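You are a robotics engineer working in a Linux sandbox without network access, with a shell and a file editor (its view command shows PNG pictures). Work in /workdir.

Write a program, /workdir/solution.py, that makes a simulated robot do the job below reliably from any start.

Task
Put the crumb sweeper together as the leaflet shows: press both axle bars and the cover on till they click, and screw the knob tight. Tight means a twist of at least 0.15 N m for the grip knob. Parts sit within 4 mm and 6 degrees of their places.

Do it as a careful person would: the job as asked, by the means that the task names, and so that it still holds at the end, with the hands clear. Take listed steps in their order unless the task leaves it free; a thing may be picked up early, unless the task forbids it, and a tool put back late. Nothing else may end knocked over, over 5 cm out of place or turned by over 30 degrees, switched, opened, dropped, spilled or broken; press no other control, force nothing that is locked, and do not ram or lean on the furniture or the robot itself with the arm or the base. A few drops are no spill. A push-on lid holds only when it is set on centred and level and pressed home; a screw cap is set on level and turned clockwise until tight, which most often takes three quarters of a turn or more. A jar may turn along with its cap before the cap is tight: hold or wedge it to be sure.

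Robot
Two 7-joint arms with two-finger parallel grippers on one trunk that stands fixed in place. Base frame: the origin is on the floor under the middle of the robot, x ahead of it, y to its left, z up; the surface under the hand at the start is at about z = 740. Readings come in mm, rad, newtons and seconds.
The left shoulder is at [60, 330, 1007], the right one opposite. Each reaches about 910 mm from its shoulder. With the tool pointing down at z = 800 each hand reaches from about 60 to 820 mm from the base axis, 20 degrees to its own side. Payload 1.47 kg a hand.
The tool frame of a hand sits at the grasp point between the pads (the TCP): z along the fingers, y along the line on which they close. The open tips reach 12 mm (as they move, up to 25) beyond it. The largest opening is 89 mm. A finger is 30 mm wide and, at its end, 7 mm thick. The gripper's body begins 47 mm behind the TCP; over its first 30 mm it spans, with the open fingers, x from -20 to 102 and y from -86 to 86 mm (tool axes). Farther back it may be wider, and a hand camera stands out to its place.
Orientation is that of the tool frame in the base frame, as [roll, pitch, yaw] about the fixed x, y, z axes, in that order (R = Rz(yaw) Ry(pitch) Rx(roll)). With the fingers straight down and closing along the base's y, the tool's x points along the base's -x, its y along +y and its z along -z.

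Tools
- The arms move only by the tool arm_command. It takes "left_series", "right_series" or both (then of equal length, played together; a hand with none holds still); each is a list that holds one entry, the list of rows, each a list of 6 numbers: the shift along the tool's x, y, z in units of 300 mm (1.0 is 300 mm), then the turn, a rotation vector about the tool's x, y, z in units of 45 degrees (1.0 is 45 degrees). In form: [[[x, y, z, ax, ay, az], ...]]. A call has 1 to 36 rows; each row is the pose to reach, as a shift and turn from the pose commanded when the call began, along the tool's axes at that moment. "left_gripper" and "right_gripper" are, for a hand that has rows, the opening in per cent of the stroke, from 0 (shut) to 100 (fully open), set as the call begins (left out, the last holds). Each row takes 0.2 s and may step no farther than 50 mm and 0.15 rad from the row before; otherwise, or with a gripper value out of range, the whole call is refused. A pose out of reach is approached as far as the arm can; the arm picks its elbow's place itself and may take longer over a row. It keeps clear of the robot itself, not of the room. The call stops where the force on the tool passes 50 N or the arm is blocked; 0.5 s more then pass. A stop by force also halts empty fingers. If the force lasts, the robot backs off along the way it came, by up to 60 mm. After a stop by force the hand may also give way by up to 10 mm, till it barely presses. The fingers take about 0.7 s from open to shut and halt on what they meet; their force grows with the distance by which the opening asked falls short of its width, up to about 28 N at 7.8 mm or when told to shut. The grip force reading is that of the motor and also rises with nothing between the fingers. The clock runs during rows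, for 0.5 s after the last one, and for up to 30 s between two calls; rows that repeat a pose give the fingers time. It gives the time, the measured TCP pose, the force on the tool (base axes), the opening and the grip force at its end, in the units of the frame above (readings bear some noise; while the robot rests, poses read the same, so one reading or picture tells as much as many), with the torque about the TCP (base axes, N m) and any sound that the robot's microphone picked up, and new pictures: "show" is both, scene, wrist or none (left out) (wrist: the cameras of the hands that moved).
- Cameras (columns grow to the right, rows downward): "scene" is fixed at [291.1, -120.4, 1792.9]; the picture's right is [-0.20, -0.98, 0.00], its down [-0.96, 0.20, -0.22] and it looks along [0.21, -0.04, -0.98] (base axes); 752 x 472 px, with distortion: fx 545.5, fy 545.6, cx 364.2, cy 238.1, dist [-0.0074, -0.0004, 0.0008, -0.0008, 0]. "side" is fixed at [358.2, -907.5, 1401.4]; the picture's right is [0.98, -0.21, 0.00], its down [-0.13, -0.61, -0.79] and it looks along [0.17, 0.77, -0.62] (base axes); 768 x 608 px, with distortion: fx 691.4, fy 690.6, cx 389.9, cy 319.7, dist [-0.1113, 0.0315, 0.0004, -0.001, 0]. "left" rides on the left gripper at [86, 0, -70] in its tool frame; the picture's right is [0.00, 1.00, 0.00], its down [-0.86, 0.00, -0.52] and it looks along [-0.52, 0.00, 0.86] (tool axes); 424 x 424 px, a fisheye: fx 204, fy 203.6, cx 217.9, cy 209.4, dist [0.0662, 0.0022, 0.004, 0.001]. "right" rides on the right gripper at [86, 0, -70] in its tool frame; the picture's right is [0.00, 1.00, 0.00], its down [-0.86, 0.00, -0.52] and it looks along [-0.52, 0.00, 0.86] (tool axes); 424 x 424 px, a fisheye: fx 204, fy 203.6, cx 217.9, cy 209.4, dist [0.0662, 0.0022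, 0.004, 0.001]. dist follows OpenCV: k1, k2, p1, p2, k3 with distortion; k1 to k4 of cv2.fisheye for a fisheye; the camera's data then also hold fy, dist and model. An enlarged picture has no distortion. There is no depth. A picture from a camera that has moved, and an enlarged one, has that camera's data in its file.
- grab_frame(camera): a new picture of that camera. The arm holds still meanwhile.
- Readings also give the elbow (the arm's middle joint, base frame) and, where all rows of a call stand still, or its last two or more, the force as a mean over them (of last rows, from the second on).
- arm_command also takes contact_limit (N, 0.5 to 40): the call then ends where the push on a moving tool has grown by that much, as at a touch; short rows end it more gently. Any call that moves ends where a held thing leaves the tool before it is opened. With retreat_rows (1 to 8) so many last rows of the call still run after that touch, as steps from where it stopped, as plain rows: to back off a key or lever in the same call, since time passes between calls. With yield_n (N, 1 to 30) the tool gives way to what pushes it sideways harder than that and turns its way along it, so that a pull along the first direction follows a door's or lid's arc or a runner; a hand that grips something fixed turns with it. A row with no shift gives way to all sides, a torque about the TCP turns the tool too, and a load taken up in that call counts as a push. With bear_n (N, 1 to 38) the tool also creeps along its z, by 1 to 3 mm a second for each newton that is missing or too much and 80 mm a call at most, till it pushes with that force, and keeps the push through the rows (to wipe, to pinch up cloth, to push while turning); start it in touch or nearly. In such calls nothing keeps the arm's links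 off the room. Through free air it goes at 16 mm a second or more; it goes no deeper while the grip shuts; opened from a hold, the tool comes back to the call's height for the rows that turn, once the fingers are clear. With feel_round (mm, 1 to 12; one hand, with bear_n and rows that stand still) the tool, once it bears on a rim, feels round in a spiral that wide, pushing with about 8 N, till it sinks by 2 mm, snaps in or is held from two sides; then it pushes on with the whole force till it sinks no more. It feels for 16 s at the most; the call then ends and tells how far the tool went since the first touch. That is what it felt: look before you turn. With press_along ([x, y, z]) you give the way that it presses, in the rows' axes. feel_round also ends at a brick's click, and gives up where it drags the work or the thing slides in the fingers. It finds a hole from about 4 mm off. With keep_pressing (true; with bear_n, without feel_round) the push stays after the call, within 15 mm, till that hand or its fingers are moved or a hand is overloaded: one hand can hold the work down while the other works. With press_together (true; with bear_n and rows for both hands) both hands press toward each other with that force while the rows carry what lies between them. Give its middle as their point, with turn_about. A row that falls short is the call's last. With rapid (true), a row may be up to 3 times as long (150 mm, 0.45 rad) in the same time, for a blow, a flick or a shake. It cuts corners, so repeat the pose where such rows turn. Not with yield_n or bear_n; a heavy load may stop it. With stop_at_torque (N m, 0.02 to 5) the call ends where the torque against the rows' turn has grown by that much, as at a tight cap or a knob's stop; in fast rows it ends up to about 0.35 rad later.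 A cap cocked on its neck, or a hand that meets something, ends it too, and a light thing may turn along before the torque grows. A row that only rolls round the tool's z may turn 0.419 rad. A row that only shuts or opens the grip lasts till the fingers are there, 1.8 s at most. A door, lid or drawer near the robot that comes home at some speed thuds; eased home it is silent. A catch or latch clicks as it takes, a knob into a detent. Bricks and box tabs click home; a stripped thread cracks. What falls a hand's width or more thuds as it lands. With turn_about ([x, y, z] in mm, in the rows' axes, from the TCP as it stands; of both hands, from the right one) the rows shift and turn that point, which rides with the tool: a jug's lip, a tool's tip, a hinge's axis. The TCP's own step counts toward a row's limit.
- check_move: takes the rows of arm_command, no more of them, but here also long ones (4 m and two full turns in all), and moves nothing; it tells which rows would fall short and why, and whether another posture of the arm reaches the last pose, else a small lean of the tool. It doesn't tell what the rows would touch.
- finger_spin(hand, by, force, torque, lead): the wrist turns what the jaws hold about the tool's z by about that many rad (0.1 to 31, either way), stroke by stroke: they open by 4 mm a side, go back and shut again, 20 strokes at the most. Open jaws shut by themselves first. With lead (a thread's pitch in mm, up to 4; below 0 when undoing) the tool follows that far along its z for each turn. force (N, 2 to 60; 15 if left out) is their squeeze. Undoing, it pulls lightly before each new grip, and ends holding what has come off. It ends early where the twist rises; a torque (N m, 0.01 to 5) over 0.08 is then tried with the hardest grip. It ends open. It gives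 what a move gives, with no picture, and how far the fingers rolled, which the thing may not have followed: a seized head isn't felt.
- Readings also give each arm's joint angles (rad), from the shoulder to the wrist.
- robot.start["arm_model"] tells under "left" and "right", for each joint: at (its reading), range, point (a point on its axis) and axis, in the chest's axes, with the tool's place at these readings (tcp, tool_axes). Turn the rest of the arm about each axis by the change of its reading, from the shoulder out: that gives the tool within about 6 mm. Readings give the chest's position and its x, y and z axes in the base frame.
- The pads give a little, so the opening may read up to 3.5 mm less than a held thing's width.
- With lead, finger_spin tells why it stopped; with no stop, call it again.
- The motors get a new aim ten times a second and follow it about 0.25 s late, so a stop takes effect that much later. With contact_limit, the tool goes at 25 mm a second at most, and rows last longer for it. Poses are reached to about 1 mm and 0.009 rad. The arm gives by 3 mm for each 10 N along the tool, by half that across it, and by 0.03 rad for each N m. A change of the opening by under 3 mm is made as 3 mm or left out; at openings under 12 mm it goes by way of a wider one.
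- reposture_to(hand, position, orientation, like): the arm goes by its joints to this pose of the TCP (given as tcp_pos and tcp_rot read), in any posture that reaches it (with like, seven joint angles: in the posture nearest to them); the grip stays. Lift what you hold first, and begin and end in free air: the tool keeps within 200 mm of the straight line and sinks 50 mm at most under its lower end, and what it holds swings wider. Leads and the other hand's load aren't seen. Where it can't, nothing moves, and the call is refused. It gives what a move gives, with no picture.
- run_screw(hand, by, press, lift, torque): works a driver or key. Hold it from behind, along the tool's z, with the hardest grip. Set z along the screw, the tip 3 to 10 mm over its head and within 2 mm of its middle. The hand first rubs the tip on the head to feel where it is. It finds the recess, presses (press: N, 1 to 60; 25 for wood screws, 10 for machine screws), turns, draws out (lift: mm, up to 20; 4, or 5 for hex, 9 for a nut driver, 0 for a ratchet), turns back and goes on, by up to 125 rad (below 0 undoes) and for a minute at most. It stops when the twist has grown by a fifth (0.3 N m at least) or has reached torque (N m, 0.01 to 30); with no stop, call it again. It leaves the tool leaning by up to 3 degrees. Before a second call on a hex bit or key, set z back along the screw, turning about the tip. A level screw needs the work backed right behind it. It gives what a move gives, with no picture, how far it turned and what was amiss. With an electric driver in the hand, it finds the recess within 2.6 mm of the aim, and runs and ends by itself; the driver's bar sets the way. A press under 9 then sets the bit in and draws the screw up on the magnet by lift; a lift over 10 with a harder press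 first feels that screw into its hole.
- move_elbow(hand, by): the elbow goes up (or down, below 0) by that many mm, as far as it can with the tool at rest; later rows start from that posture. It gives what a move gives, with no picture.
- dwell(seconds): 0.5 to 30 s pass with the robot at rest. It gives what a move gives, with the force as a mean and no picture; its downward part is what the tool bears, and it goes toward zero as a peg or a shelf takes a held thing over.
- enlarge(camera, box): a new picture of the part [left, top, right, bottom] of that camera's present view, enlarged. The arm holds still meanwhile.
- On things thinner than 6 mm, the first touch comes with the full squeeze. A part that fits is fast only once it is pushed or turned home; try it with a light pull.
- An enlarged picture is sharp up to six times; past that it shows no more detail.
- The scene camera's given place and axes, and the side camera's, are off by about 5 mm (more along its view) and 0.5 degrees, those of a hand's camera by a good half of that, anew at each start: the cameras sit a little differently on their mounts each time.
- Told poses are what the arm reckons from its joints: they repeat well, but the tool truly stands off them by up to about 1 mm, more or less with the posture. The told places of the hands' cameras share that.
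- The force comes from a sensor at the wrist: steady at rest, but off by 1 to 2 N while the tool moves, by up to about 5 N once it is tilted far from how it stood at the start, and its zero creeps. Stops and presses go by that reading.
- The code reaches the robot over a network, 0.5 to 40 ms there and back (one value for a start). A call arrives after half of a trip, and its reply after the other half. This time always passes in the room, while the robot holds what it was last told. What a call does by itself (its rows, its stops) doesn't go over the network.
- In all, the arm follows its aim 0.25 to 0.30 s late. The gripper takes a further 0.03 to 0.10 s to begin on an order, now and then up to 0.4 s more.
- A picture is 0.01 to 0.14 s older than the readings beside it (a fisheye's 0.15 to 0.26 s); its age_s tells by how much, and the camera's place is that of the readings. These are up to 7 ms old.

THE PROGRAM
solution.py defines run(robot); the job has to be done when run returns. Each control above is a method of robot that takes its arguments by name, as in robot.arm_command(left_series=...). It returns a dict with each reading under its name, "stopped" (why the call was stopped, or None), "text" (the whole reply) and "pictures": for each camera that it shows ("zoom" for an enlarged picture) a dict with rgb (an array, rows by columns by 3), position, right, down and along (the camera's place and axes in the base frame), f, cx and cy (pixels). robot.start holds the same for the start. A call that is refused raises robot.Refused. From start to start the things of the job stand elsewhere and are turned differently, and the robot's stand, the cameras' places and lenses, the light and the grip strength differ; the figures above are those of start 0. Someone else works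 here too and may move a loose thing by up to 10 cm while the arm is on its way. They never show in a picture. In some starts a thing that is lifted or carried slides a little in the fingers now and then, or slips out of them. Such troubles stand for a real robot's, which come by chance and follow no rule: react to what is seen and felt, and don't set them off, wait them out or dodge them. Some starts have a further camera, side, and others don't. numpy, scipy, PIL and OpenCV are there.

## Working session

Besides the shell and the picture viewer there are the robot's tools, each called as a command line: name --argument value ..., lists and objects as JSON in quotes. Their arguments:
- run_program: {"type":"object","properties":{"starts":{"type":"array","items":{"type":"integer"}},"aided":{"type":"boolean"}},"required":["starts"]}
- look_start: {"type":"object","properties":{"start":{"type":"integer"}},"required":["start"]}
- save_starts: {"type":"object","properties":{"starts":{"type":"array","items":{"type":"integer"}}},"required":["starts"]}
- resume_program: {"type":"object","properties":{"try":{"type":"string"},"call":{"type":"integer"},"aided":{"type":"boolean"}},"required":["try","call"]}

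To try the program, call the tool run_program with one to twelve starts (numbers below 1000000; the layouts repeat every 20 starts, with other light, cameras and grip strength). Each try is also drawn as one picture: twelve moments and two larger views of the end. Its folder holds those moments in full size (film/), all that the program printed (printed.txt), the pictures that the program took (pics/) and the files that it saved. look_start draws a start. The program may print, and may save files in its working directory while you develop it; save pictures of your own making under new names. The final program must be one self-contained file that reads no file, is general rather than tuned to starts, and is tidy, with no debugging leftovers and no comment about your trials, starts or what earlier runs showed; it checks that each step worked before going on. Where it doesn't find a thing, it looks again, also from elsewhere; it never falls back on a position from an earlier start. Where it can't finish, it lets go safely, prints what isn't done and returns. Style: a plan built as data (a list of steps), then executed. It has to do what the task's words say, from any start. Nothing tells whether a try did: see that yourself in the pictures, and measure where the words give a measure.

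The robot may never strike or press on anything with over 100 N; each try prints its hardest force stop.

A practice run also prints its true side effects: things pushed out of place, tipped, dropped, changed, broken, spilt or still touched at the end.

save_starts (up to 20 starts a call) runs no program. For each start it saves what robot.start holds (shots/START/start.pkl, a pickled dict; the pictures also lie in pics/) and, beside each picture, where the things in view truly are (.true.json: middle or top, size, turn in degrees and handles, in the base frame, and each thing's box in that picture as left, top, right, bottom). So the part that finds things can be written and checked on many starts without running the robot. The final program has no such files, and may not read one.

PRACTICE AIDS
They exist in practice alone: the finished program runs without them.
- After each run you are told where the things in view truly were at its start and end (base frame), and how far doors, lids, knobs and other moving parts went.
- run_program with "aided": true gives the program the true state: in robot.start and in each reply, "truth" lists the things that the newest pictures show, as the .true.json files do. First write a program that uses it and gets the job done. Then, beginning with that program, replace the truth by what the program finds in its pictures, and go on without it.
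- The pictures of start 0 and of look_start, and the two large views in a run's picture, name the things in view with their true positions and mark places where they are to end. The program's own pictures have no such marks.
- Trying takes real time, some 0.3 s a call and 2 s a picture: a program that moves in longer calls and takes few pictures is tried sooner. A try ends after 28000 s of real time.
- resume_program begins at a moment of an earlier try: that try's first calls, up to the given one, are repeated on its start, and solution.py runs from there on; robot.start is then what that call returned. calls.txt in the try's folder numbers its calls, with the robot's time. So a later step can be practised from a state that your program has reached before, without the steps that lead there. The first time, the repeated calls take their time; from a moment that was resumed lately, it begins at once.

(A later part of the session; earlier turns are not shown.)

```bash
cd /workdir && cat src/h_skills.py
```

```text
# ---------------------------------------------------------------- taking a part up

def leaning(hand, point, lean):
    """The tilt about a point that brings the wrist nearer to the shoulder."""
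    away = unit((point - SHOULDERS[hand.side]) * (1, 1, 0))
    return pose(point, lean * np.cross(away, EZ)) @ pose(-point)


def grasp_pose(hand, kind, P, lean=0.0):
    """The tool's pose for gripping a part at P."""
    T = leaning(hand, (P @ kind.tips)[:3, 3], lean) @ P @ inverse(kind.grip())
    corners = np.array([(x, s * (kind.width / 2 + 14), tip_reach(kind.width)) for x in (-13, 13) for s in SIDES])
    return raised(T, max(0, hand.table_z + 2 - carry(T, corners)[:, 2].min()))


def seat_poses(bench, kind, seat):
    return [bench.chassis @ seat @ turn for turn in kind.turns()]


def seat_strain(bench, hand, kind, seat):
    return min(bench.strain(hand, P @ inverse(kind.grip())) for P in seat_poses(bench, kind, seat))


def choose_grasp(bench, things, seat):
    """The easiest grasp; it is `direct` if the same hand can go on to the seat with it."""
    options = []
    for thing, hand, lean in itertools.product(things, bench.hands, (0, 0.15, 0.3, 0.45)):
        onward = math.inf if lean else seat_strain(bench, hand, thing.kind, seat)
        for turn in thing.kind.turns():
            P = thing.pose @ turn
            cost = bench.strain(hand, grasp_pose(hand, thing.kind, P, lean)) + min(onward, 300) + 400 * lean
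            options.append((cost + 40 * (hand is not bench.active), hand, thing, P, lean, onward < math.inf))
    cost, *grasp = min(options, key=lambda option: option[0])
    if cost == math.inf:
        bench.loose = []
        raise Setback(f"the {things[0].kind.name} is out of reach")
    return grasp


def fit_on_table(hand, view, kind, P, span, others):
    """Fit a part that lies flat on the table within `span` of P."""
    P = flat(*P[:2, 3], hand.table_z + kind.rest, yaw_of(P))
    rough = search(view, kind.solids, P, (span, span, 0, 0, 0, span / 120 if kind.period else 0), others)
    return refine(view, kind.solids, rough, LEVEL, others)


def sight(bench, hand, kind, P, span):
    """Measure a part that should lie near P; it is looked for all round if it is not there."""
    view = hand.look(calibrate=True)
    fit = fit_on_table(hand, view, kind, P, span, bench.bodies_near(P))
    if fit.support > (0.4 if norm((fit.pose - P)[:2, 3]) < 1.5 else 0.6):
        return levelled(fit.pose)
    bench.spot(PlanView(view), [kind])
    raise Setback(f"the {kind.name} is not where it was")


def check_hold(hand):
    """A part that slips is either gone or hangs lower, by a piece of another width."""
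    kind, grip, width, origin = hand.held
    if abs(hand.opening - width) > 3:
        hand.held = Held(kind, pose(15 * EZ) @ grip, hand.opening, origin) if hand.opening > 2 else None
        raise Setback(f"the {kind.name} has slipped")


def measure_held(bench, hand, view):
    """See how far the held part has sunk, or a bar has swung, in the fingers; returns it as a body."""
    kind, others, T = hand.held.kind, bench.bodies_near(hand.pose), hand.pose @ hand.held.grip
    swing, spin = 0.12 * (kind is BAR), 0.03 if kind is COVER else 0.003
    rough = search(view, kind.solids, raised(T, -3), (0, 0, 4, 0, swing, 0), others)
    fit = refine(view, kind.solids, rough, np.array([0.15, 0.15, 2, 0.001, 0.001 + swing / 4, spin]), others)
    if fit.support > 0.4:
        hand.held = hand.held._replace(grip=inverse(hand.pose) @ fit.pose)
    return kind.solids, hand.pose @ hand.held.grip


def approach(bench, hand, T, opening):
    bench.use(hand)
    if not hand.travel(T, TRAVEL_HEIGHT, opening):
        raise Setback("the arm did not get where it was sent")


def narrow_enough(bench, kind, T):
    """The opening with which the fingers go round a part, but not onto its neighbours."""
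    tips = np.array([(x, s * (kind.width / 2 + 16), 25) for x in (-16, 0, 16) for s in SIDES])
    return kind.width + (18 if bench.clearance(carry(T, tips)) > 12 and kind.width < 60 else 8)


def grasp(hand, kind, P, T):
    """From over a part at P, go down to the tool pose T, grip and lift it."""
    opening = hand.opening
    if hand.lower(hand.aim[2, 3] - T[2, 3], step=4) and hand.pose[2, 3] > T[2, 3] + 3:
        raise Setback(f"the fingers met something at the {kind.name}")
    hand.grip(0)
    if abs(hand.opening - kind.width) > 4:
        hand.grip(opening)
        raise Setback(f"the fingers have missed the {kind.name}")
    hand.held = Held(kind, squared(kind, inverse(hand.pose) @ P), hand.opening, P)
    hand.go(raised(hand.aim, 20), step=10)
    check_hold(hand)


def pick(bench, hand, kind, P, lean=0.0):
    approach(bench, hand, raised(grasp_pose(hand, kind, P, lean), 50), min(kind.width + 18, 80))
    P = sight(bench, hand, kind, P, 24)
    T, above = grasp_pose(hand, kind, P, lean), kind.high[2] - kind.tips[2, 3] + 8
    hand.go(raised(T, above), narrow_enough(bench, kind, T))
    P = sight(bench, hand, kind, P, 6)
    T = grasp_pose(hand, kind, P, lean)
    hand.go(raised(T, above - 4), rest=0)
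    grasp(hand, kind, P, T)


def squared(kind, grip):
    """The pose in the hand once the flat pads have centred and squared the part."""
    tips = grip @ kind.tips
    pitch = math.atan(-tips[2, 0] / tips[0, 0])
    spin = yaw_of(tips) if kind is COVER else math.pi * (tips[0, 0] < 0)
    return pose((tips[0, 3], 0, tips[2, 3]), (0, pitch, 0)) @ flat(0, 0, 0, spin) @ FINGERS_DOWN @ inverse(kind.tips)


def underside(kind, P):
    return min(carry(P, solid.corners)[:, 2].min() for solid in kind.solids)


def convey(hand, T):
    """Carry the held part, low over the others, to the tool pose T."""
    hanging = hand.pose[2, 3] - underside(hand.held.kind, hand.pose @ hand.held.grip)
    there = hand.travel(T, TABLE_Z + 52 + hanging)
    check_hold(hand)
    if not there:
        raise Setback("the arm did not get where it was sent")


def release(hand, lift=0.0):
    if lift or hand.force[2] > 2:
        hand.rise(lift)
    hand.grip(max(14, hand.opening + 6))
    hand.held = None
    hand.rise(35, -hand.aim[:3, 2])


def set_down(hand, P):
    """Put the held part down by touch at P."""
    convey(hand, raised(P @ inverse(hand.held.grip), 25))
    hand.lower(min(50, headroom(hand.aim) - 6))
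    check_hold(hand)
    release(hand)


def set_aside(bench, hand, next_grasp=lambda P: 0):
    """Put the held part down on a bare piece of table, else where it came from; returns it."""
    kind, grip, _, P = hand.held
    if bench.chassis is not None:
        P = bench.free_spot(kind, lambda P: bench.strain(hand, P @ inverse(grip)) + next_grasp(P))
    set_down(hand, P)
    return Thing(kind, P)


def shove(bench, hand, start, end):
    """Push along the table with the shut fingers."""
    approach(bench, hand, raised(start, 45), 0)
    if not hand.lower(45):
        hand.go(end, step=5, contact_limit=6)
    hand.rise(45)


def draw_nearer(bench):
    """Pull the sweeper some way toward the robot; the hand leans to reach behind it."""
    hand = min(bench.hands, key=lambda hand: norm(bench.chassis[:3, 3] - SHOULDERS[hand.side]))
    line = flat(*bench.chassis[:2, 3], hand.table_z + 9, bearing(hand.side, bench.chassis))
    edge = next(x for x in itertools.count() if bench.sweeper.gap(bench.chassis, carry(line, x * EX)) > 0)
    start, end = (leaning(hand, carry(line, x * EX), 0.45) @ line @ flat(x, 0, tip_reach(0)) @ FINGERS_DOWN
                  for x in (edge + 45, edge))
    if bench.strain(hand, start) == math.inf:
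        raise Setback("the sweeper is out of reach")
    shove(bench, hand, start, end)


def reach_seat(bench, kind, seat):
    """Make sure that the sweeper's place is known and that a hand can work at this seat."""
    if bench.chassis is None:
        find_chassis(bench)
    if min(seat_strain(bench, hand, kind, seat) for hand in bench.hands) == math.inf:
        draw_nearer(bench)
        bench.chassis = None
        raise Setback("the sweeper had to be drawn nearer")


def fetch(bench, kind, seat):
    """Get a part of this kind into a hand that can take it to its seat."""
    for _ in range(3):
        reach_seat(bench, kind, seat)
        if bench.missing(kind) and not recover(bench, kind):
            bench.survey([CHASSIS, kind])
        things = [thing for thing in bench.loose if thing.kind is kind]
        if bench.chassis is None or not things:
            raise Setback(f"the {kind.name if things == [] else CHASSIS.name} is not to be seen")
        hand, thing, P, lean, direct = choose_grasp(bench, things, seat)
        bench.forget(thing)
        pick(bench, hand, kind, P, lean)
        if direct:
            return hand
        taker = min(bench.hands, key=lambda other: seat_strain(bench, other, kind, seat))
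        bench.loose.append(set_aside(bench, hand, lambda P: min(
            bench.strain(taker, grasp_pose(taker, kind, P @ turn)) for turn in kind.turns())))
    raise Setback(f"no hand gets the {kind.name} to its place")


# ---------------------------------------------------------------- putting a part in its place

BETWEEN_RAILS = (AXLE, ROLLER, COMB, PAN)
NUDGES = [(0, 0), (0, 1), (0, -1), (1, 0), (-1, 0), (0, 0)]


def measure_sweeper(bench, hand, view, others, span):
    """Correct the sweeper's pose from a picture; only the parts that have no play are measured."""
    firm, rest = list(CHASSIS.solids), list(others)
    for kind, seat in bench.fitted:
        if kind in (BAR, COVER):
            firm += [solid.moved(seat) for solid in kind.solids]
        else:
            rest.append((kind.solids, bench.chassis @ seat))
    T = flat(*bench.chassis[:2, 3], hand.table_z, yaw_of(bench.chassis))
    T = search(view, bench.sweeper.solids, T, (span, span, 0, 0, 0, span / 200), others)
    rest = [(solids, T @ inverse(bench.chassis) @ U) for solids, U in rest[len(others):]] + list(others)
    fit = refine(view, firm, T, np.array([3, 3, 0.3, 0.002, 0.002, 0.05]), rest)
    if fit.support < 0.5:
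        return False
    bench.chassis = fit.pose
    hand.table_z += 0.4 * (fit.pose[2, 3] - hand.table_z)
    return True


def put_in(bench, step):
    """Fetch a part and lower it into its seat by touch; returns the hand, which still holds it."""
    hand = fetch(bench, step.kind, step.seat)
    seat = step.seat @ min(step.kind.turns(), key=lambda turn: bench.strain(
        hand, bench.chassis @ step.seat @ turn @ inverse(hand.held.grip)))
    shift = np.zeros(3)

    def goal(height):
        return raised(levelled(bench.chassis @ seat @ pose(shift)), height) @ inverse(hand.held.grip)

    def measure(span):
        check_hold(hand)
        view = hand.look()
        return measure_sweeper(bench, hand, view, [measure_held(bench, hand, view)], span)

    convey(hand, pose(bench.chassis[:3, :3] @ step.peek(seat)) @ goal(42))
    if not measure(24):
        bench.chassis = None
        raise Setback("the sweeper is not where it was")
    hand.go(goal(42), rest=0)
    for nudge in NUDGES:
        hand.go(goal(step.entry), step=12)
        measure(3)
        hand.settle(goal(step.entry))
        hand.lower(step.entry + 3)
        contact = hand.bear(5)
        check_hold(hand)
        part = hand.pose @ hand.held.grip
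        height = part[2, 3] - (bench.chassis @ seat)[2, 3]
        if height < step.home:
            return hand
        along = carry(inverse(part), contact)[0]
        if step.kind in BETWEEN_RAILS and abs(along) > 18:
            shift = np.array([shift[0] - np.sign(along), 0, 0])
        else:
            shift = np.array([*nudge, 0])
        hand.rise(max(4, step.entry - height))
    raise Setback(f"the {step.kind.name} does not go into its place")


def lay_in(bench, step):
    hand = put_in(bench, step)
    release(hand, step.slack)
    view, before = hand.look(), bench.sweeper.solids
    bench.build(bench.fitted + [Thing(step.kind, step.seat)])
    measure_sweeper(bench, hand, view, [], 4)
    solids, P, others = step.kind.solids, bench.chassis @ step.seat, [(before, bench.chassis)]
    fit = refine(view, solids, search(view, solids, P, (2.5, 2, 0, 0, 0, 0), others),
                 np.array([1.5, 1.5, 0.3, 0.005, 0.005, 0.02]), others, prior=P)
    if fit.support < 0.4 or PlanView(view).agreement(solids, fit.pose, others) < 0.2:
        raise Undone(f"the {step.kind.name} did not stay in its place")


# ---------------------------------------------------------------- making parts fast

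COVER_SEAT, KNOB_SEAT = flat(0, 0, 15.7), flat(0, 0, 48.2)
HOLD_DOWN, SNUG, TIGHT = 17.0, 0.15, 0.25


def hover(bench, hand, seat, tips, opening):
    """Bring the open hand over a part on the sweeper; returns the tool's pose with the tips at `tips`."""
    def goal():
        turns = [levelled(bench.chassis @ seat @ tips) @ flat(0, 0, tip_reach(opening), yaw) @ FINGERS_DOWN
                 for yaw in (0, math.pi)]
        return min(turns, key=lambda T: abs(wrap(yaw_of(T) - yaw_of(hand.aim))))

    bench.use(hand)
    if norm((goal() - hand.aim)[:2, 3]) > 40:
        approach(bench, hand, raised(goal(), 35), opening)
        if not measure_sweeper(bench, hand, hand.look(), [], 24):
            bench.chassis = None
            raise Setback("the sweeper is not where it was")
    hand.go(raised(goal(), 20), opening, rest=3)
    return goal()


def handy(bench, step):
    """The hand that is to work on a part in its seat."""
    reach_seat(bench, step.kind, step.seat)
    return min(bench.hands, key=lambda hand: seat_strain(bench, hand, step.kind, step.seat)
               + 1000 * (hand is not bench.active))


def press_home(bench, step):
    """Press on the middle of a bar, or on the cover at both sides of its boss, until it clicks."""
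    hand = handy(bench, step)
    tips, opening = {BAR: (flat(0, 0, 10), 0), COVER: (flat(0, 0, 17.4, QUARTER), 44)}[step.kind]
    T = hover(bench, hand, step.seat, tips, opening)
    hand.go(raised(T, 9), step=10)
    hand.lower(14)
    hand.bear(5)
    clicked = False
    if abs(hand.pose[2, 3] - T[2, 3] - 1) < 3.5:
        for force in (14, 22, 30, 38):
            hand.bear(force, rows=6)
            clicked = "snap" in hand.heard
            if clicked:
                break
    hand.rise(35)
    if not clicked:
        if step.kind is BAR:
            bench.overturned = BAR  # a bar looks the same upside down, but does not click that way
        raise Undone(f"the {step.kind.name} does not click")


def run_down(hand, angle):
    """Turn the held knob clockwise until its twist begins to rise; tells whether it did.
    The push keeps the sweeper from turning along."""
    hand.bear(HOLD_DOWN, rows=4)
    return "torque" in str(hand.roll(angle, 0.15, bear_n=HOLD_DOWN, stop_at_torque=SNUG))


def turn_tight(hand, angle):
    """Turn the held knob on in small steps; tells whether it then bears the tightening twist."""
    idle = hand.torque[2]
    hand.bear(HOLD_DOWN, rows=4)
    for _ in range(min(14, int(angle / 0.08))):
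        hand.roll(0.08, 0.04, bear_n=HOLD_DOWN)
        if hand.torque[2] - idle > TIGHT:
            return True
    return False


def widest_sweep(bench, hand, T):
    """The turn from which the hand at T can twist clockwise farthest, and how far."""
    pace = 0.2
    turns = wrist_turn(hand.side, T) - np.arange(2.2, -2.3, -pace)
    free = [bench.strain(hand, T @ flat(0, 0, 0, turn)) < math.inf for turn in turns]
    runs = [list(run) for ok, run in itertools.groupby(range(len(turns)), free.__getitem__) if ok]
    if not runs:
        raise Setback("there is no room to turn the knob")
    run = max(runs, key=len)
    return turns[run[0]], pace * (len(run) - 1)


def start_thread(bench, step):
    hand = put_in(bench, step)
    run_down(hand, 0.6)
    release(hand)
    bench.build(bench.fitted + [Thing(KNOB, step.seat)])


def knob_height(bench, hand):
    """Measure the sweeper and how far the knob stands over its last place; None if it isn't there."""
    view = hand.look()
    if not measure_sweeper(bench, hand, view, [], 6):
        bench.chassis = None
        raise Setback("the sweeper is not where it was")
    P, others = bench.chassis @ KNOB_SEAT, [(COVER.solids, bench.chassis @ COVER_SEAT)]
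    rough = search(view, KNOB.solids, raised(P, 4), (0, 0, 7, 0, 0, 0), others)
    fit = refine(view, KNOB.solids, rough, np.array([0.2, 0.2, 5, 0.005, 0.005, 1e-5]), others)
    if fit.support < 0.5:
        raise Undone("the knob is not on its stud")
    return fit.pose[2, 3] - P[2, 3]


def tighten(bench, step):
    hand = handy(bench, step)
    opening, snug = KNOB.width + 12, False
    anchor = hover(bench, hand, step.seat, KNOB.tips, opening)
    for _ in range(24):
        height = knob_height(bench, hand)
        T = flat(*raised(bench.chassis @ step.seat, height)[:3, 3], yaw_of(hand.aim)) @ inverse(KNOB.grip())
        back, sweep = widest_sweep(bench, hand, T)
        hand.go(T, opening, step=15, rest=0)
        hand.roll(back, 0.4)
        hand.settle(T @ flat(0, 0, 0, back))
        hand.grip(0)
        if abs(hand.opening - KNOB.width) > 3:
            hand.grip(opening)
            raise Setback("the fingers have missed the knob")
        hand.go(flat(*(anchor - T)[:2, 3], 0) @ hand.aim, step=2, rest=0)
        tight = snug and turn_tight(hand, sweep)
        snug = not snug and run_down(hand, sweep)
        hand.rise(0)
        hand.grip(opening)
        if tight:
            hand.rise(20)
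            if knob_height(bench, hand) < 2.5:
                return
    raise Setback("the knob does not get tight")


def find_chassis(bench, step=None):
    bench.survey([CHASSIS])
    if bench.chassis is None:
        raise Setback("the chassis is not to be seen")
```

```bash
cd /workdir && cat src/h_strays.py src/i_plan.py; cat dx.py; cat e6.py
```

```text
# ---------------------------------------------------------------- a part that has been dropped

Guess = namedtuple("Guess", "score support thing")
SCORE = operator.attrgetter("score")
ANYHOW = np.array([3, 3, 3, 0.15, 0.15, 0.15])
# A part that has rolled over is turned back by its ends: their span, and how far in the fingers may go.
ENDS = {COMB.name: (70, 0), PAN.name: (70, 6), KNOB.name: (43.5, 6)}


def measure_neighbours(bench, hand, view, spot):
    """Correct the poses of what lies round a spot, which the fixed cameras give only roughly."""
    if bench.sweeper.gap(bench.chassis, spot[:3, 3]) < 60:
        measure_sweeper(bench, hand, view, [], 20)
    for number, thing in enumerate(bench.loose):
        if thing.kind.gap(thing.pose, spot[:3, 3]) < 70:
            fit = fit_on_table(hand, view, *thing, 12, bench.bodies_near(thing.pose, but=thing))
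            if fit.support > 0.6:
                bench.loose[number] = Thing(thing.kind, levelled(fit.pose))


def look_round(bench, kind, spot):
    """Views of a spot from both sides; none if no hand gets there."""
    options, views = [], []
    for hand, turn, lean in itertools.product(bench.hands, kind.turns(), (0, 0.45)):
        over = leaning(hand, spot[:3, 3], lean) @ spot @ turn @ FINGERS_DOWN
        poses = [over @ flat(-40, 60 * side, -120) for side in SIDES]
        options.append((sum(bench.strain(hand, T) for T in poses) + 400 * lean, hand, poses))
    cost, hand, poses = min(options, key=lambda option: option[0])
    for T in poses if cost < math.inf else []:
        approach(bench, hand, T, 40)
        views.append(hand.look(calibrate=True))
        if kind is not COVER:
            measure_neighbours(bench, hand, views[-1], spot)
    return views


def triangulate(kind, views, patches):
    """The rough pose in space of something that shows as these patches in two views."""
    rays = [unit(patch[:3, 3] - view.eye) for view, patch in zip(views, patches)]
    depths = np.linalg.lstsq(np.c_[rays[0], -rays[1]], views[1].eye - views[0].eye, rcond=None)[0]
    middle = np.mean([view.eye + depth * ray for view, depth, ray in zip(views, depths, rays)], 0)
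    along = unit(np.cross(*[np.cross(ray, patch[:3, 0]) for ray, patch in zip(rays, patches)]))
    x, y, z = along if kind.period and abs(along[2]) < 0.6 else patches[0][:3, 0]
    return flat(*middle, math.atan2(y, x)) @ pose(turn=(0, -math.asin(z), 0))


def room_round(bench, kind, P):
    return bench.clearance(kind.outline(P))


def size_up(bench, kind, views, spot):
    """Which way up the part at a spot lies, and where exactly; None if the views show no such part."""
    others, span = bench.bodies_near(spot), (max(14, 0.6 * kind.high[0]), max(14, 0.4 * kind.high[1]), 0, 0, 0, 0.3)
    ways = [(kind, np.eye(4))] + list(itertools.product(ROLLED_OVER.get(kind, []), kind.turns()))

    def distance(patch):
        return norm((patch - spot)[:2, 3])

    def fitted(lying, T, sigma):
        T, fits = search(views[0], lying.solids, T, span, others), []
        for view in views * 3:
            fits.append(refine(view, lying.solids, T, sigma, others))
            T = fits[-1].pose
        score = sum(fit.count * (2 * fit.support - 1) + 100 * view.likeness(lying, T, others)
                    for view, fit in zip(views, fits[-2:]))
        return Guess(score, (fits[-1].support + fits[-2].support) / 2, Thing(lying, T))

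    def on_table(T):
        return [fitted(lying, flat(*T[:2, 3], bench.active.table_z + lying.rest, yaw_of(T)) @ turn, LEVEL)
                for lying, turn in ways]

    patches = [min(PlanView(view).patches(kind, others, 4), key=distance, default=None) for view in views]
    patches = [patch for patch in patches if patch is not None and distance(patch) < 60]
    guesses = on_table((patches or [spot])[0])
    if len(patches) == 2:
        rough = triangulate(kind, views, patches)
        free = max((fitted(lying, rough @ turn @ pose(-lying.middle), ANYHOW) for lying, turn in ways), key=SCORE)
        if room_round(bench, *free.thing) > 3:
            guesses += on_table(flat(*carry(free.thing.pose, free.thing.kind.middle), yaw_of(rough)))
        else:
            guesses.append(free)
    best = max(guesses, key=SCORE)
    return best.thing if best.support > 0.5 else None


def find_stray(bench, kind):
    for plan in bench.overviews():
        spots = list(plan.patches(kind, [(thing.kind.solids, thing.pose) for thing in bench.things()], 10))
        for spot in spots or plan.find(kind, bench.open_table()):
            views = look_round(bench, kind, spot)
            thing = views and size_up(bench, kind, views, spot)
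            if thing:
                return thing
    return None


def roomiest_grasp(bench, kind, P):
    """The grasp on a part as it lies at which the fingers get deepest, and by how much they fall short."""
    others, options = bench.bodies_near(P), []
    feelers = [(x, y, 0) for x in np.linspace(-15, 15, 7) for y in (2, 7, 12)] + [(x, 18.5, -11.8) for x in (-8, 0, 8)]
    feelers = np.vstack([(np.array(feelers) + (0, kind.width / 2, tip_reach(kind.width))) * (1, s, 1) for s in SIDES])
    slides = [0] if kind is COVER else np.linspace(-1, 1, 7) * max(0, kind.high[0] - 35)
    for hand, yaw, slide, lean in itertools.product(bench.hands, (0, math.pi), slides, (0, 0.3)):
        T = grasp_pose(hand, kind, P @ flat(slide, 0, 0, yaw), lean)
        points = carry(T, feelers)
        short = max(0, (heights(others, points) + 1 - points[:, 2]).max())
        T = raised(T, short)
        cost = bench.strain(hand, T) + 30 * short + 4 * max(0, 50 - headroom(T)) + abs(slide) + 400 * lean
        options.append((cost + 40 * (hand is not bench.active), hand, T, short))
    cost, *best = min(options, key=lambda option: option[0])
    if cost == math.inf:
        raise Setback(f"the {kind.name} is out of reach")
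    return best


def push_clear(bench, kind, P):
    """Push a hemmed-in part along its length to where it has room; tells whether there was a way."""
    options, blade = [], np.array([(x, y, 0) for x in np.linspace(-16, 16, 5) for y in (-14, 0, 14)])
    for hand, turn, yaw, aside, way in itertools.product(bench.hands, (0, math.pi), (QUARTER, -QUARTER),
                                                         (0, -10, 10, -13, 13), range(30, 151, 30)):
        U = levelled(P) @ flat(0, 0, 0, turn)
        path = [flat(*carry(U, np.array([x - kind.high[0] - 18, aside, 0]))[:2], hand.table_z + 3 + tip_reach(0),
                     yaw_of(U) + yaw) @ FINGERS_DOWN for x in np.linspace(0, way + 11, 8)]
        ahead = carry(U, np.outer(np.linspace(0, way, 12) + kind.high[0], EX))
        swept = np.vstack([ahead, *[carry(T, blade) for T in path]])
        if bench.clearance(swept) > 1 and bench.overhang(ahead[-1:]) < 20:
            room = bench.clearance(carry(U @ flat(way, 0, 0), blade)) + 14 - kind.width / 2
            cost = bench.strain(hand, path[0]) + bench.strain(hand, path[-1]) + abs(aside)
            options.append((cost + (way if room > 20 else 500 - way), hand, path))
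    cost, hand, path = min(options, key=lambda option: option[0], default=(math.inf, None, None))
    if cost == math.inf:
        return False
    shove(bench, hand, path[0], path[-1])
    return True


def righting(lying):
    """How a part that has rolled over is gripped, and how it is then turned back.
    The hand leans far over to grip its ends; a bar is gripped as ever and tipped out of the fingers."""
    if lying.name not in ENDS:
        return lying, pose(turn=(-0.85, 0, 0))
    span, depth = ENDS[lying.name]
    tips = pose((0, depth, 0), (1.08, 0, 0)) @ flat(0, 0, 0, QUARTER)
    return Kind(lying.name, lying.solids, span, tips, lying.rest, lying.period), pose(turn=(-1.47, 0, 0))


def stand_up(bench, hand, kind):
    """Lay the held part down where the hand can swing round it, and turn it back a quarter at a time."""
    stages = [righting(hand.held.kind)]
    if hand.held.kind.roll in (0, math.pi):
        stages.append(righting(ROLLED_OVER[kind][0]))
    outline = (HAND_CORNERS[:, None] + HAND_CORNERS).reshape(-1, 3) / 2

    def awkwardness(P):
        gripped, back = stages[0]
        poses = [U @ inverse(gripped.grip()) for U in (P, P @ back)]
        corners = np.vstack([carry(T, outline) for T in poses])
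        room = bench.clearance(corners[corners[:, 2] < TABLE_Z + 55])
        # The hand has to lean across the line of the forearm, or the wrist would pass through straight.
        ahead = bearing(hand.side, P @ FINGERS_DOWN)
        askew = 600 * abs(wrap(yaw_of(P) - ahead, math.pi)) + 200 * abs(ahead)
        return sum(bench.strain(hand, T) for T in poses) + 10 * max(0, 25 - room) + askew

    def ways(P):
        return [P @ turn for turn in stages[0][0].turns()]

    P = min(ways(set_aside(bench, hand, lambda P: min(map(awkwardness, ways(P)))).pose), key=awkwardness)
    for gripped, back in stages:
        pick(bench, hand, gripped, P)
        P = hand.held.origin
        set_down(hand, raised(P @ back, hand.table_z - underside(gripped, P @ back)))


def recover(bench, kind):
    """Bring a missing part to stand free and upright on the table; tells whether it now does."""
    for _ in range(6):
        thing = find_stray(bench, kind)
        if thing is None:
            break
        room, upright = room_round(bench, *thing), thing.kind is kind and kind is not bench.overturned
        if upright and room > 20:
            bench.loose.append(thing)
            return True
        hand, T, short = roomiest_grasp(bench, *thing)
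        if short > 3 and underside(*thing) < TABLE_Z + 4 and push_clear(bench, *thing):
            continue
        approach(bench, hand, raised(T, 50), thing.kind.width + 8)
        hand.go(raised(T, thing.kind.high[2] - thing.kind.tips[2, 3] + 12), rest=0)
        grasp(hand, *thing, T)
        if upright or room <= 3:
            set_aside(bench, hand)
        else:
            bench.overturned = None
            stand_up(bench, hand, kind)
    return False


# ---------------------------------------------------------------- the plan

# seat: the part's pose in the chassis's axes. entry: how far over it the part is still free.
# home: how near to it the part must sink. slack: how far it is lifted to free the fingers.
Step = namedtuple("Step", "action kind seat entry home slack peek", defaults=(None, 0, 0, 0, lambda seat: 0 * EZ))


def beside_bar(seat):
    return -0.6 * seat[1, 3] * EY


def behind_cover(seat):
    return -55 * (seat @ COVER.tips)[:3, 0]


PLAN = [
    Step(find_chassis, CHASSIS),
    Step(lay_in, AXLE, flat(77, 0, 9.1, QUARTER), 23, 6, 3),
    Step(lay_in, AXLE, flat(-77, 0, 9.1, QUARTER), 23, 6, 3),
    Step(lay_in, ROLLER, flat(19, 0, 12.3, QUARTER), 23, 5, 2),
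    Step(lay_in, ROLLER, flat(-19, 0, 12.3, QUARTER), 23, 5, 2),
    Step(lay_in, COMB, flat(0, 0, 6.4, QUARTER), 17, 4.5, 2),
    Step(lay_in, PAN, flat(49, 0, 3, QUARTER), 27, 3.5, 3),
    Step(lay_in, PAN, flat(-49, 0, 3, QUARTER), 27, 3.5, 3),
    Step(lay_in, BAR, flat(0, 41, 20), 11, 5, peek=beside_bar),
    Step(press_home, BAR, flat(0, 41, 20)),
    Step(lay_in, BAR, flat(0, -41, 20), 11, 5, peek=beside_bar),
    Step(press_home, BAR, flat(0, -41, 20)),
    Step(lay_in, COVER, COVER_SEAT, 19, 3.5, peek=behind_cover),
    Step(press_home, COVER, COVER_SEAT),
    Step(start_thread, KNOB, KNOB_SEAT, 16, 10),
    Step(tighten, KNOB, KNOB_SEAT),
]
VERBS = {find_chassis: "find", lay_in: "put in", press_home: "press home", start_thread: "set on", tighten: "tighten"}
ATTEMPTS = 6


def wording(step):
    return f"{VERBS[step.action]} the {step.kind.name}"


def free_hand(bench):
    """Get the working hand empty and clear of the table."""
    hand = bench.active
    if hand is not None:
        hand.rise(30)
        if hand.held:
            set_aside(bench, hand)


def withdraw(bench):
    """Take both arms away; a part that cannot be taken to a bare place is put down where it is."""
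    hand = bench.active
    with contextlib.suppress(Setback, bench.robot.Refused):
        if hand is not None and hand.held:
            free_hand(bench)
    with contextlib.suppress(Setback, bench.robot.Refused):
        if hand is not None and hand.held:
            hand.lower(headroom(hand.aim) - 6)
            release(hand)
        bench.use(None)


def run(robot):
    placing = [number for number, step in enumerate(PLAN) if step.action in (lay_in, start_thread)]
    bench = Bench(robot, [PLAN[number].kind for number in placing])
    number, setbacks, troubled = 0, [0] * len(PLAN), False
    while number < len(PLAN) and setbacks[number] < ATTEMPTS:
        step = PLAN[number]
        try:
            if troubled:
                free_hand(bench)
            step.action(bench, step)
            number, troubled = number + 1, False
        except (Setback, robot.Refused) as trouble:
            print(f"{wording(step)}: {trouble}")
            setbacks[number] += 1
            troubled = True
            if isinstance(trouble, Undone):
                bench.build(bench.fitted[:-1])
                number = placing[len(bench.fitted)]
    withdraw(bench)
    left = [wording(step) for step in PLAN[number:]]
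    print("Not done: " + ", ".join(left) if left else "The sweeper is put together and its knob is tight.")

import pickle,sys,time
np.set_printoptions(precision=2,suppress=True,linewidth=190)
_LOG=[None]; _N=[0]; _B=[None]
def log(*a):
    if _LOG[0] is None: _LOG[0]=open('log.txt','w',buffering=1)
    print(*a,file=_LOG[0])
def ps(T): return '[%.2f %.2f %.2f] yaw %.2f tilt %.2f'%(*T[:3,3],math.degrees(yaw_of(T)),math.degrees(math.acos(min(1,abs(T[2,2])))))
def tool(x,y,z,yawdeg,lean=0): return flat(x,y,z,math.radians(yawdeg))@FINGERS_DOWN@pose(turn=(0,math.radians(lean),0))
def _who(d=2):
    f=sys._getframe(d); out=[]
    while f and len(out)<3:
        if f.f_code.co_name not in('play','go','<lambda>','_call','_refine','call','_travel','_bear','_survey'): out.append(f.f_code.co_name)
        f=f.f_back
    return '<'.join(out)
class _Robot:
    def __init__(s,r): s._r=r; s.start=r.start; s.Refused=r.Refused
    def __getattr__(s,name):
        def _call(**k):
            try: R=getattr(s._r,name)(**k)
            except s.Refused as e: log('REFUSED',name,e); raise
            _N[0]+=1
            if name=='grab_frame':
                p=dict(R['pictures'][k['camera']]); b=_B[0]
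                for h in (b.hands if b else []):
                    if h.side==k['camera']: p.update(tcp=h.pose,open=h.opening,mount=h.mount,table_z=h.table_z,held=h.held and (h.held.kind.name,h.held.grip))
                if b: p.update(chassis=b.chassis,fitted=[(t.kind.name,t.pose) for t in b.fitted],loose=[(t.kind.name,t.pose) for t in b.loose],leaflet=b.leaflet)
                pickle.dump(p,open('c%03d.pkl'%_N[0],'wb')); log('#%d pic'%_N[0],k['camera'],_who())
            else:
                side=k.get('hand') or ('left' if 'left_series' in k else 'right')
                extra=[(q[:130],R[q]) for q in R if not q.startswith(('left','right','chest','stops so')) and q not in('stopped','text','time','pictures','truth')]
                T=np.eye(4); T[:3,:3]=Rotation.from_euler('xyz',R[side+'_tcp_rot']).as_matrix(); T[:3,3]=R[side+'_tcp_pos']
                log('#%d %.0fs'%(_N[0],R['time']),_who(),side[0],ps(T),'F',np.array(R[side+'_contact_force']),'T',np.array(R[side+'_torque']),'o',R[side+'_opening'],'q7 %.2f'%R[side+'_joint angles'][6],*[('STOP '+a[11:18]+str(b)[:(0 if 'as much as' in str(b) else 150)] if a.startswith('stopped') else '%s: %s'%(a,b)) for a,b in extra])
            if 'truth' in R and name=='grab_frame': s.truth=R['truth']
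            return R
        return _call
_r0=refine
def _refine(view,solids,T,sigma,others=(),prior=None):
    f=_r0(view,solids,T,sigma,others,prior); w=_who(); b=_B[0]; P=f.pose
    if w.startswith('measure_held'): P=inverse(b.active.held.kind.grip())@inverse(b.active.pose)@P
    if w.startswith(('lay_in','knob_height')): P=inverse(b.chassis)@P
    if not w.startswith(('find','fitted')): log('      fit',w.split('<')[0],ps(P),'sup %.2f n %d'%(f.support,f.count))
    return f
refine=_refine
_i0=Bench.__init__
def _init(s,*a): _i0(s,*a); _B[0]=s
Bench.__init__=_init
_s0=Bench.survey
def _survey(s,*a):
    _s0(s,*a); log('SURVEY',None if s.chassis is None else ps(s.chassis),[(t.kind.name.split()[-1],*map(int,t.pose[:2,3])) for t in s.loose])
Bench.survey=_survey
_S0=Setback.__init__
def _sb(s,*a): _S0(s,*a); log('SETBACK',*a)
Setback.__init__=_sb
_p0=pick
def pick(bench,hand,kind,P,lean=0):
    log('== PICK',kind.name,hand.side,'lean',lean); return _p0(bench,hand,kind,P,lean)
_b0=Hand.bear
def _bear(s,*a,**k):
    c=_b0(s,*a,**k); b=_B[0]
    if s.held and b.chassis is not None:
        P=s.pose@s.held.grip; log('      BEAR',s.held.kind.name,ps(inverse(b.chassis)@P),'contact',carry(inverse(P),c)[:2])
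    return c
Hand.bear=_bear
_a0=PlanView.agreement
def _agree(s,*a):
    r=_a0(s,*a); log('      AGREE %.2f'%r); return r
PlanView.agreement=_agree
_run0=run
def run(robot):
    t=time.time(); _run0(_Robot(robot)); log('END real %.0f s'%(time.time()-t))
_NAME={AXLE.name:'wheel',ROLLER.name:'roller',COMB.name:'comb',PAN.name:'pan',BAR.name:'bar',COVER.name:'cover',KNOB.name:'knob'}
_su0=size_up
def size_up(bench,kind,views,rough):
    t=_su0(bench,kind,views,rough); tr=[q for q in getattr(bench.robot,'__dict__',{}).get('truth',[]) if _NAME[kind.name] in q['name']]
    tr=min(tr,key=lambda q:norm(np.array(q['centre'])-rough[:3,3]),default=None)
    log('STRAY',kind.name,t and ('up' if t.kind is kind else 'rolled%d'%ROLLED_OVER[kind].index(t.kind),ps(t.pose@pose(t.kind.middle)),'room %.0f'%room_round(bench,*t)),'truth',tr and (tr['centre'],tr['tilt']))
    return t
_t0=Hand.travel
def _travel(s,T,*a):
    r=_t0(s,T,*a); off=inverse(T)@s.pose
    if norm(off[:3,3])>3: log('SHORT',norm(off[:3,3]),r)
    return r
Hand.travel=_travel
_pc0=push_clear
def push_clear(*a):
    r=_pc0(*a); log('PUSHED',r); return r

# injected drops, with the program's own recovery
import random
_seen=set(); _rnd=[None]
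MODES={AXLE:'by by none',ROLLER:'none',COMB:'tip none',PAN:'none on on',BAR:'tip none',COVER:'none',KNOB:'tip'}
def _drop(bench,hand,kind,seat,mode,rnd):
    grip=hand.held.grip
    if mode=='tip':
        Q=bench.free_spot(kind,lambda P:bench.strain(hand,P@inverse(grip)))
        T=raised(Q@inverse(grip),45); convey(hand,T)
        s=1 if (T[:3,1]@(T[:3,3]-SHOULDERS[hand.side]))<0 else -1
        c=(T@grip)[:3,3]
        hand.go(pose(c,s*(1.35 if kind is KNOB else 1.05)*T[:3,0])@pose(-c)@T)
    elif mode=='none': return False
    elif mode in('by','side'):
        y=46+kind.high[1]+rnd.uniform(2,5) if mode=='by' else 46+6
        Q=min([bench.chassis@flat(rnd.uniform(-40,40),s*y,(26 if mode=='by' else 45)-kind.low[2],0)@t for t in kind.turns() for s in SIDES],key=lambda U:bench.strain(hand,U@inverse(grip))+1000*(min(t.kind.gap(t.pose,kind.outline(U)).min() for t in bench.loose)<15))
        if bench.strain(hand,Q@inverse(grip))==math.inf: return False
        convey(hand,raised(Q,20)@inverse(grip)); hand.go(Q@inverse(grip),step=10,contact_limit=4)
    else:
        Q=bench.chassis@flat(rnd.uniform(-100,100),rnd.uniform(-55,55),0,0)
        Q=min([Q@flat(0,0,52-kind.low[2],yaw_of(seat)+rnd.uniform(-.5,.5))@t for t in kind.turns()],key=lambda U:bench.strain(hand,U@inverse(grip)))
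        if bench.strain(hand,Q@inverse(grip))==math.inf: return False
        convey(hand,Q@inverse(grip))
    hand.grip(kind.width+25); hand.held=None; hand.rise(40)
    log('DROPPED',kind.name,mode); return True
_f0=fetch
def fetch(bench,kind,seat):
    hand=_f0(bench,kind,seat)
    if _rnd[0] is None: _rnd[0]=random.Random(int(abs(bench.chassis[0,3]*1000)))
    key=(kind.name,tuple(seat[:2,3]))
    if key not in _seen:
        _seen.add(key)
        if kind in MODES and _drop(bench,hand,kind,seat,_rnd[0].choice(MODES[kind].split()),_rnd[0]): raise Setback('injected')
    return hand
```

```bash
cd /workdir && ls runs | tail -20; grep -n "press_home" runs/026_start10/log.txt | tail -30 | cut -c1-260; echo; grep -n "press_home" runs/026_start8/log.txt | tail -12 | cut -c1-260
```

```text
019_start1
019_start3
019_start6
019_start8
020_start0
021_start10
021_start11
021_start3
021_start8
022_start10
023_start10
023_start11
023_start3
023_start8
024_start13
025_start13
026_start10
026_start16
026_start5
026_start8
755:#560 1040s hover<press_home<run r [662.00 -97.20 814.80] yaw 91.21 tilt 0.09 F [-0.4 -0.7  0.1] T [ 0.07 -0.07  0.01] o 0.0 q7 -1.26
756:#561 1042s press_home<run<run r [661.50 -97.30 804.10] yaw 91.21 tilt 0.09 F [-0.7 -1.3  0.1] T [ 0.16 -0.11  0.01] o 0.0 q7 -1.26
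757:#562 1043s lower<press_home<run r [662.30 -96.90 797.30] yaw 91.21 tilt 0.09 F [-0.7 -0.8  0.4] T [ 0.08 -0.08  0.01] o 0.0 q7 -1.26 STOP row 5 (
758:#563 1045s bear<press_home<run r [662.30 -97.10 797.10] yaw 91.27 tilt 0.15 F [-1.4 -0.7  5.2] T [ 0.07 -0.07  0.01] o 0.0 q7 -1.26
759:#564 1047s bear<press_home<run r [664.40 -96.50 797.20] yaw 91.21 tilt 0.39 F [-4.2 -2.3 14.1] T [-0.03  0.04  0.  ] o 0.0 q7 -1.26
760:#565 1048s bear<press_home<run r [664.20 -96.40 796.10] yaw 91.21 tilt 0.62 F [-7.  -3.4 22.8] T [-0.07  0.12  0.  ] o 0.0 q7 -1.26 heard: snap
761:#566 1050s rise<press_home<run r [661.50 -97.60 826.70] yaw 91.21 tilt 0.09 F [-0.7 -0.5  0. ] T [ 0.05 -0.1   0.01] o 0.0 q7 -1.25
803:#595 1110s hover<press_home<run r [722.50 -101.80 812.60] yaw 90.93 tilt 0.19 F [-0.4 -0.4  0.2] T [ 0.02 -0.05  0.  ] o 0.0 q7 -0.93
804:#596 1112s press_home<run<run r [722.10 -101.60 801.80] yaw 90.93 tilt 0.19 F [-0.8 -0.6  0.2] T [ 0.06 -0.11  0.  ] o 0.0 q7 -0.92
805:#597 1114s lower<press_home<run r [722.40 -101.20 793.70] yaw 90.93 tilt 0.11 F [-0.8 -0.5  0.7] T [ 0.02 -0.1   0.  ] o 0.0 q7 -0.92 STOP row 7 (
806:#598 1115s bear<press_home<run r [722.90 -101.00 793.60] yaw 90.81 tilt 0.15 F [-2.4 -1.1  5. ] T [-0.04 -0.06 -0.02] o 0.0 q7 -0.92
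807:#599 1117s bear<press_home<run r [723.40 -100.80 793.20] yaw 90.81 tilt 0.31 F [-5.5 -1.9 15. ] T [-0.14  0.03 -0.01] o 0.0 q7 -0.92
808:#600 1119s bear<press_home<run r [724.00 -100.50 792.40] yaw 90.70 tilt 0.67 F [-5.5 -2.4 21.1] T [-0.17  0.03  0.  ] o 0.0 q7 -0.92 heard: snap
809:#601 1120s rise<press_home<run r [721.50 -101.40 823.20] yaw 90.93 tilt 0.19 F [-0.7 -0.5  0.1] T [ 0.04 -0.1   0.  ] o 0.0 q7 -0.93
855:#632 1169s hover<press_home<run r [682.50 -102.10 814.20] yaw 0.92 tilt 0.09 F [-0.4 -0.6  0. ] T [ 0.05 -0.06  0.02] o 44.0 q7 0.77
856:#633 1170s press_home<run<run r [682.90 -101.80 803.70] yaw 0.92 tilt 0.09 F [-1.  -0.4  0.3] T [ 0.03 -0.15  0.01] o 44.0 q7 0.77
857:#634 1172s lower<press_home<run r [683.00 -101.80 797.50] yaw 0.92 tilt 0.09 F [-0.4 -0.5  0.8] T [ 0.03 -0.05  0.01] o 44.0 q7 0.77 STOP row 6 (
858:#635 1174s bear<press_home<run r [683.10 -101.50 797.30] yaw 1.03 tilt 0.09 F [-2.1 -1.5  5.1] T [0.02 0.02 0.04] o 44.0 q7 0.77
859:#636 1176s bear<press_home<run r [683.40 -101.10 797.00] yaw 0.92 tilt 0.02 F [-4.3 -2.  14.2] T [-0.17  0.18  0.02] o 44.9 q7 0.77
860:#637 1177s bear<press_home<run r [684.60 -99.90 797.30] yaw 0.92 tilt 0.15 F [-6.5 -2.9 22.8] T [-0.14  0.23  0.04] o 41.1 q7 0.77
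861:#638 1179s bear<press_home<run r [684.50 -99.50 796.40] yaw 0.92 tilt 0.17 F [-7.7 -3.9 29.4] T [-0.26  0.36  0.04] o 42.0 q7 0.77 heard: snap
862:#639 1180s rise<press_home<run r [683.00 -102.40 816.70] yaw 0.80 tilt 0.24 F [-0.5 -0.4 -0.2] T [ 0.01 -0.07  0.  ] o 44.0 q7 0.76 heard: pop STOP row 4 (the held thing left the tool; the commanded pose is now the measured one
863:#640 1181s rise<press_home<run r [682.90 -102.40 831.20] yaw 0.92 tilt 0.21 F [ 0.  -0.7  0.3] T [0.07 0.   0.01] o 44.0 q7 0.76

391:#268 432s bear<press_home<run r [598.60 -122.00 796.30] yaw 87.49 tilt 0.24 F [1.1 0.4 4.2] T [-0.04  0.17  0.  ] o 0.0 q7 -1.45
392:#269 434s bear<press_home<run r [599.30 -122.10 796.10] yaw 87.38 tilt 0.29 F [-3.3 -0.6 14.3] T [-0.12  0.28 -0.04] o 0.0 q7 -1.45
393:#270 435s bear<press_home<run r [600.50 -121.80 795.10] yaw 87.38 tilt 0.39 F [-6.2 -2.1 20.9] T [-0.13  0.26  0.01] o 0.0 q7 -1.45 heard: snap
394:#271 437s rise<press_home<run r [597.50 -122.10 828.60] yaw 87.49 tilt 0.03 F [ 0.1  0.5 -0.6] T [-0.08  0.06  0.02] o 0.0 q7 -1.42
426:#292 466s hover<press_home<run r [557.40 -118.70 817.00] yaw -2.23 tilt 0.03 F [0.6 0.1 0.3] T [-0.02  0.12  0.01] o 44.0 q7 0.04
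427:#293 468s press_home<run<run r [557.40 -118.70 805.20] yaw -2.23 tilt 0.03 F [0.4 0.2 0.3] T [-0.03  0.09  0.03] o 44.0 q7 0.03
428:#294 469s lower<press_home<run r [557.90 -118.40 799.70] yaw -2.23 tilt 0.03 F [0.3 0.1 0.3] T [-0.01  0.08  0.02] o 44.0 q7 0.02 STOP row 5 (
429:#295 471s bear<press_home<run r [557.90 -118.20 799.60] yaw -2.29 tilt 0.06 F [ 0.7 -0.3  3.6] T [-0.05  0.12  0.01] o 44.0 q7 0.02
430:#296 472s bear<press_home<run r [558.10 -118.20 799.30] yaw -2.18 tilt 0.15 F [-3.1 -0.3 13. ] T [-0.13  0.24  0.02] o 44.5 q7 0.02
431:#297 475s bear<press_home<run r [559.70 -118.40 798.20] yaw -2.41 tilt 0.25 F [-5.3 -1.2 22.2] T [-0.2   0.47  0.04] o 41.5 q7 0.02 heard: snap
432:#298 476s rise<press_home<run r [557.90 -119.00 819.30] yaw -2.41 tilt 0.03 F [ 0.3 -0.1  0. ] T [0.   0.08 0.  ] o 44.0 q7 0.05 STOP row 3 (the held thing left the tool; the commanded pose is now the measured one
433:#299 477s rise<press_home<run r [557.00 -118.80 833.30] yaw -2.41 tilt 0.15 F [0.4 0.4 0.2] T [-0.05  0.09  0.02] o 44.0 q7 0.07
```

```bash
cd /workdir && grep -h "heard" runs/*/log.txt | sed 's/.*heard: //' | sed 's/STOP.*//' | cut -c1-80 | sort | uniq -c | sort -rn | head -20; grep -n "pop" runs/*/log.txt | cut -c1-250 | head -20
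```

```text
    118 snap
      2 snap 
      1 thud 
      1 thud
      1 snap stops so far: 1, the hardest at 50 N 
      1 press left [473.40 -90.50 795.40] yaw -96.60 tilt 0.73 F [-6.1  6.6 29.8] T [0.3
      1 pop 
runs/026_start10/log.txt:862:#639 1180s rise<press_home<run r [683.00 -102.40 816.70] yaw 0.80 tilt 0.24 F [-0.5 -0.4 -0.2] T [ 0.01 -0.07  0.  ] o 44.0 q7 0.76 heard: pop STOP row 4 (the held thing left the tool; the commanded pose is now the measur
```

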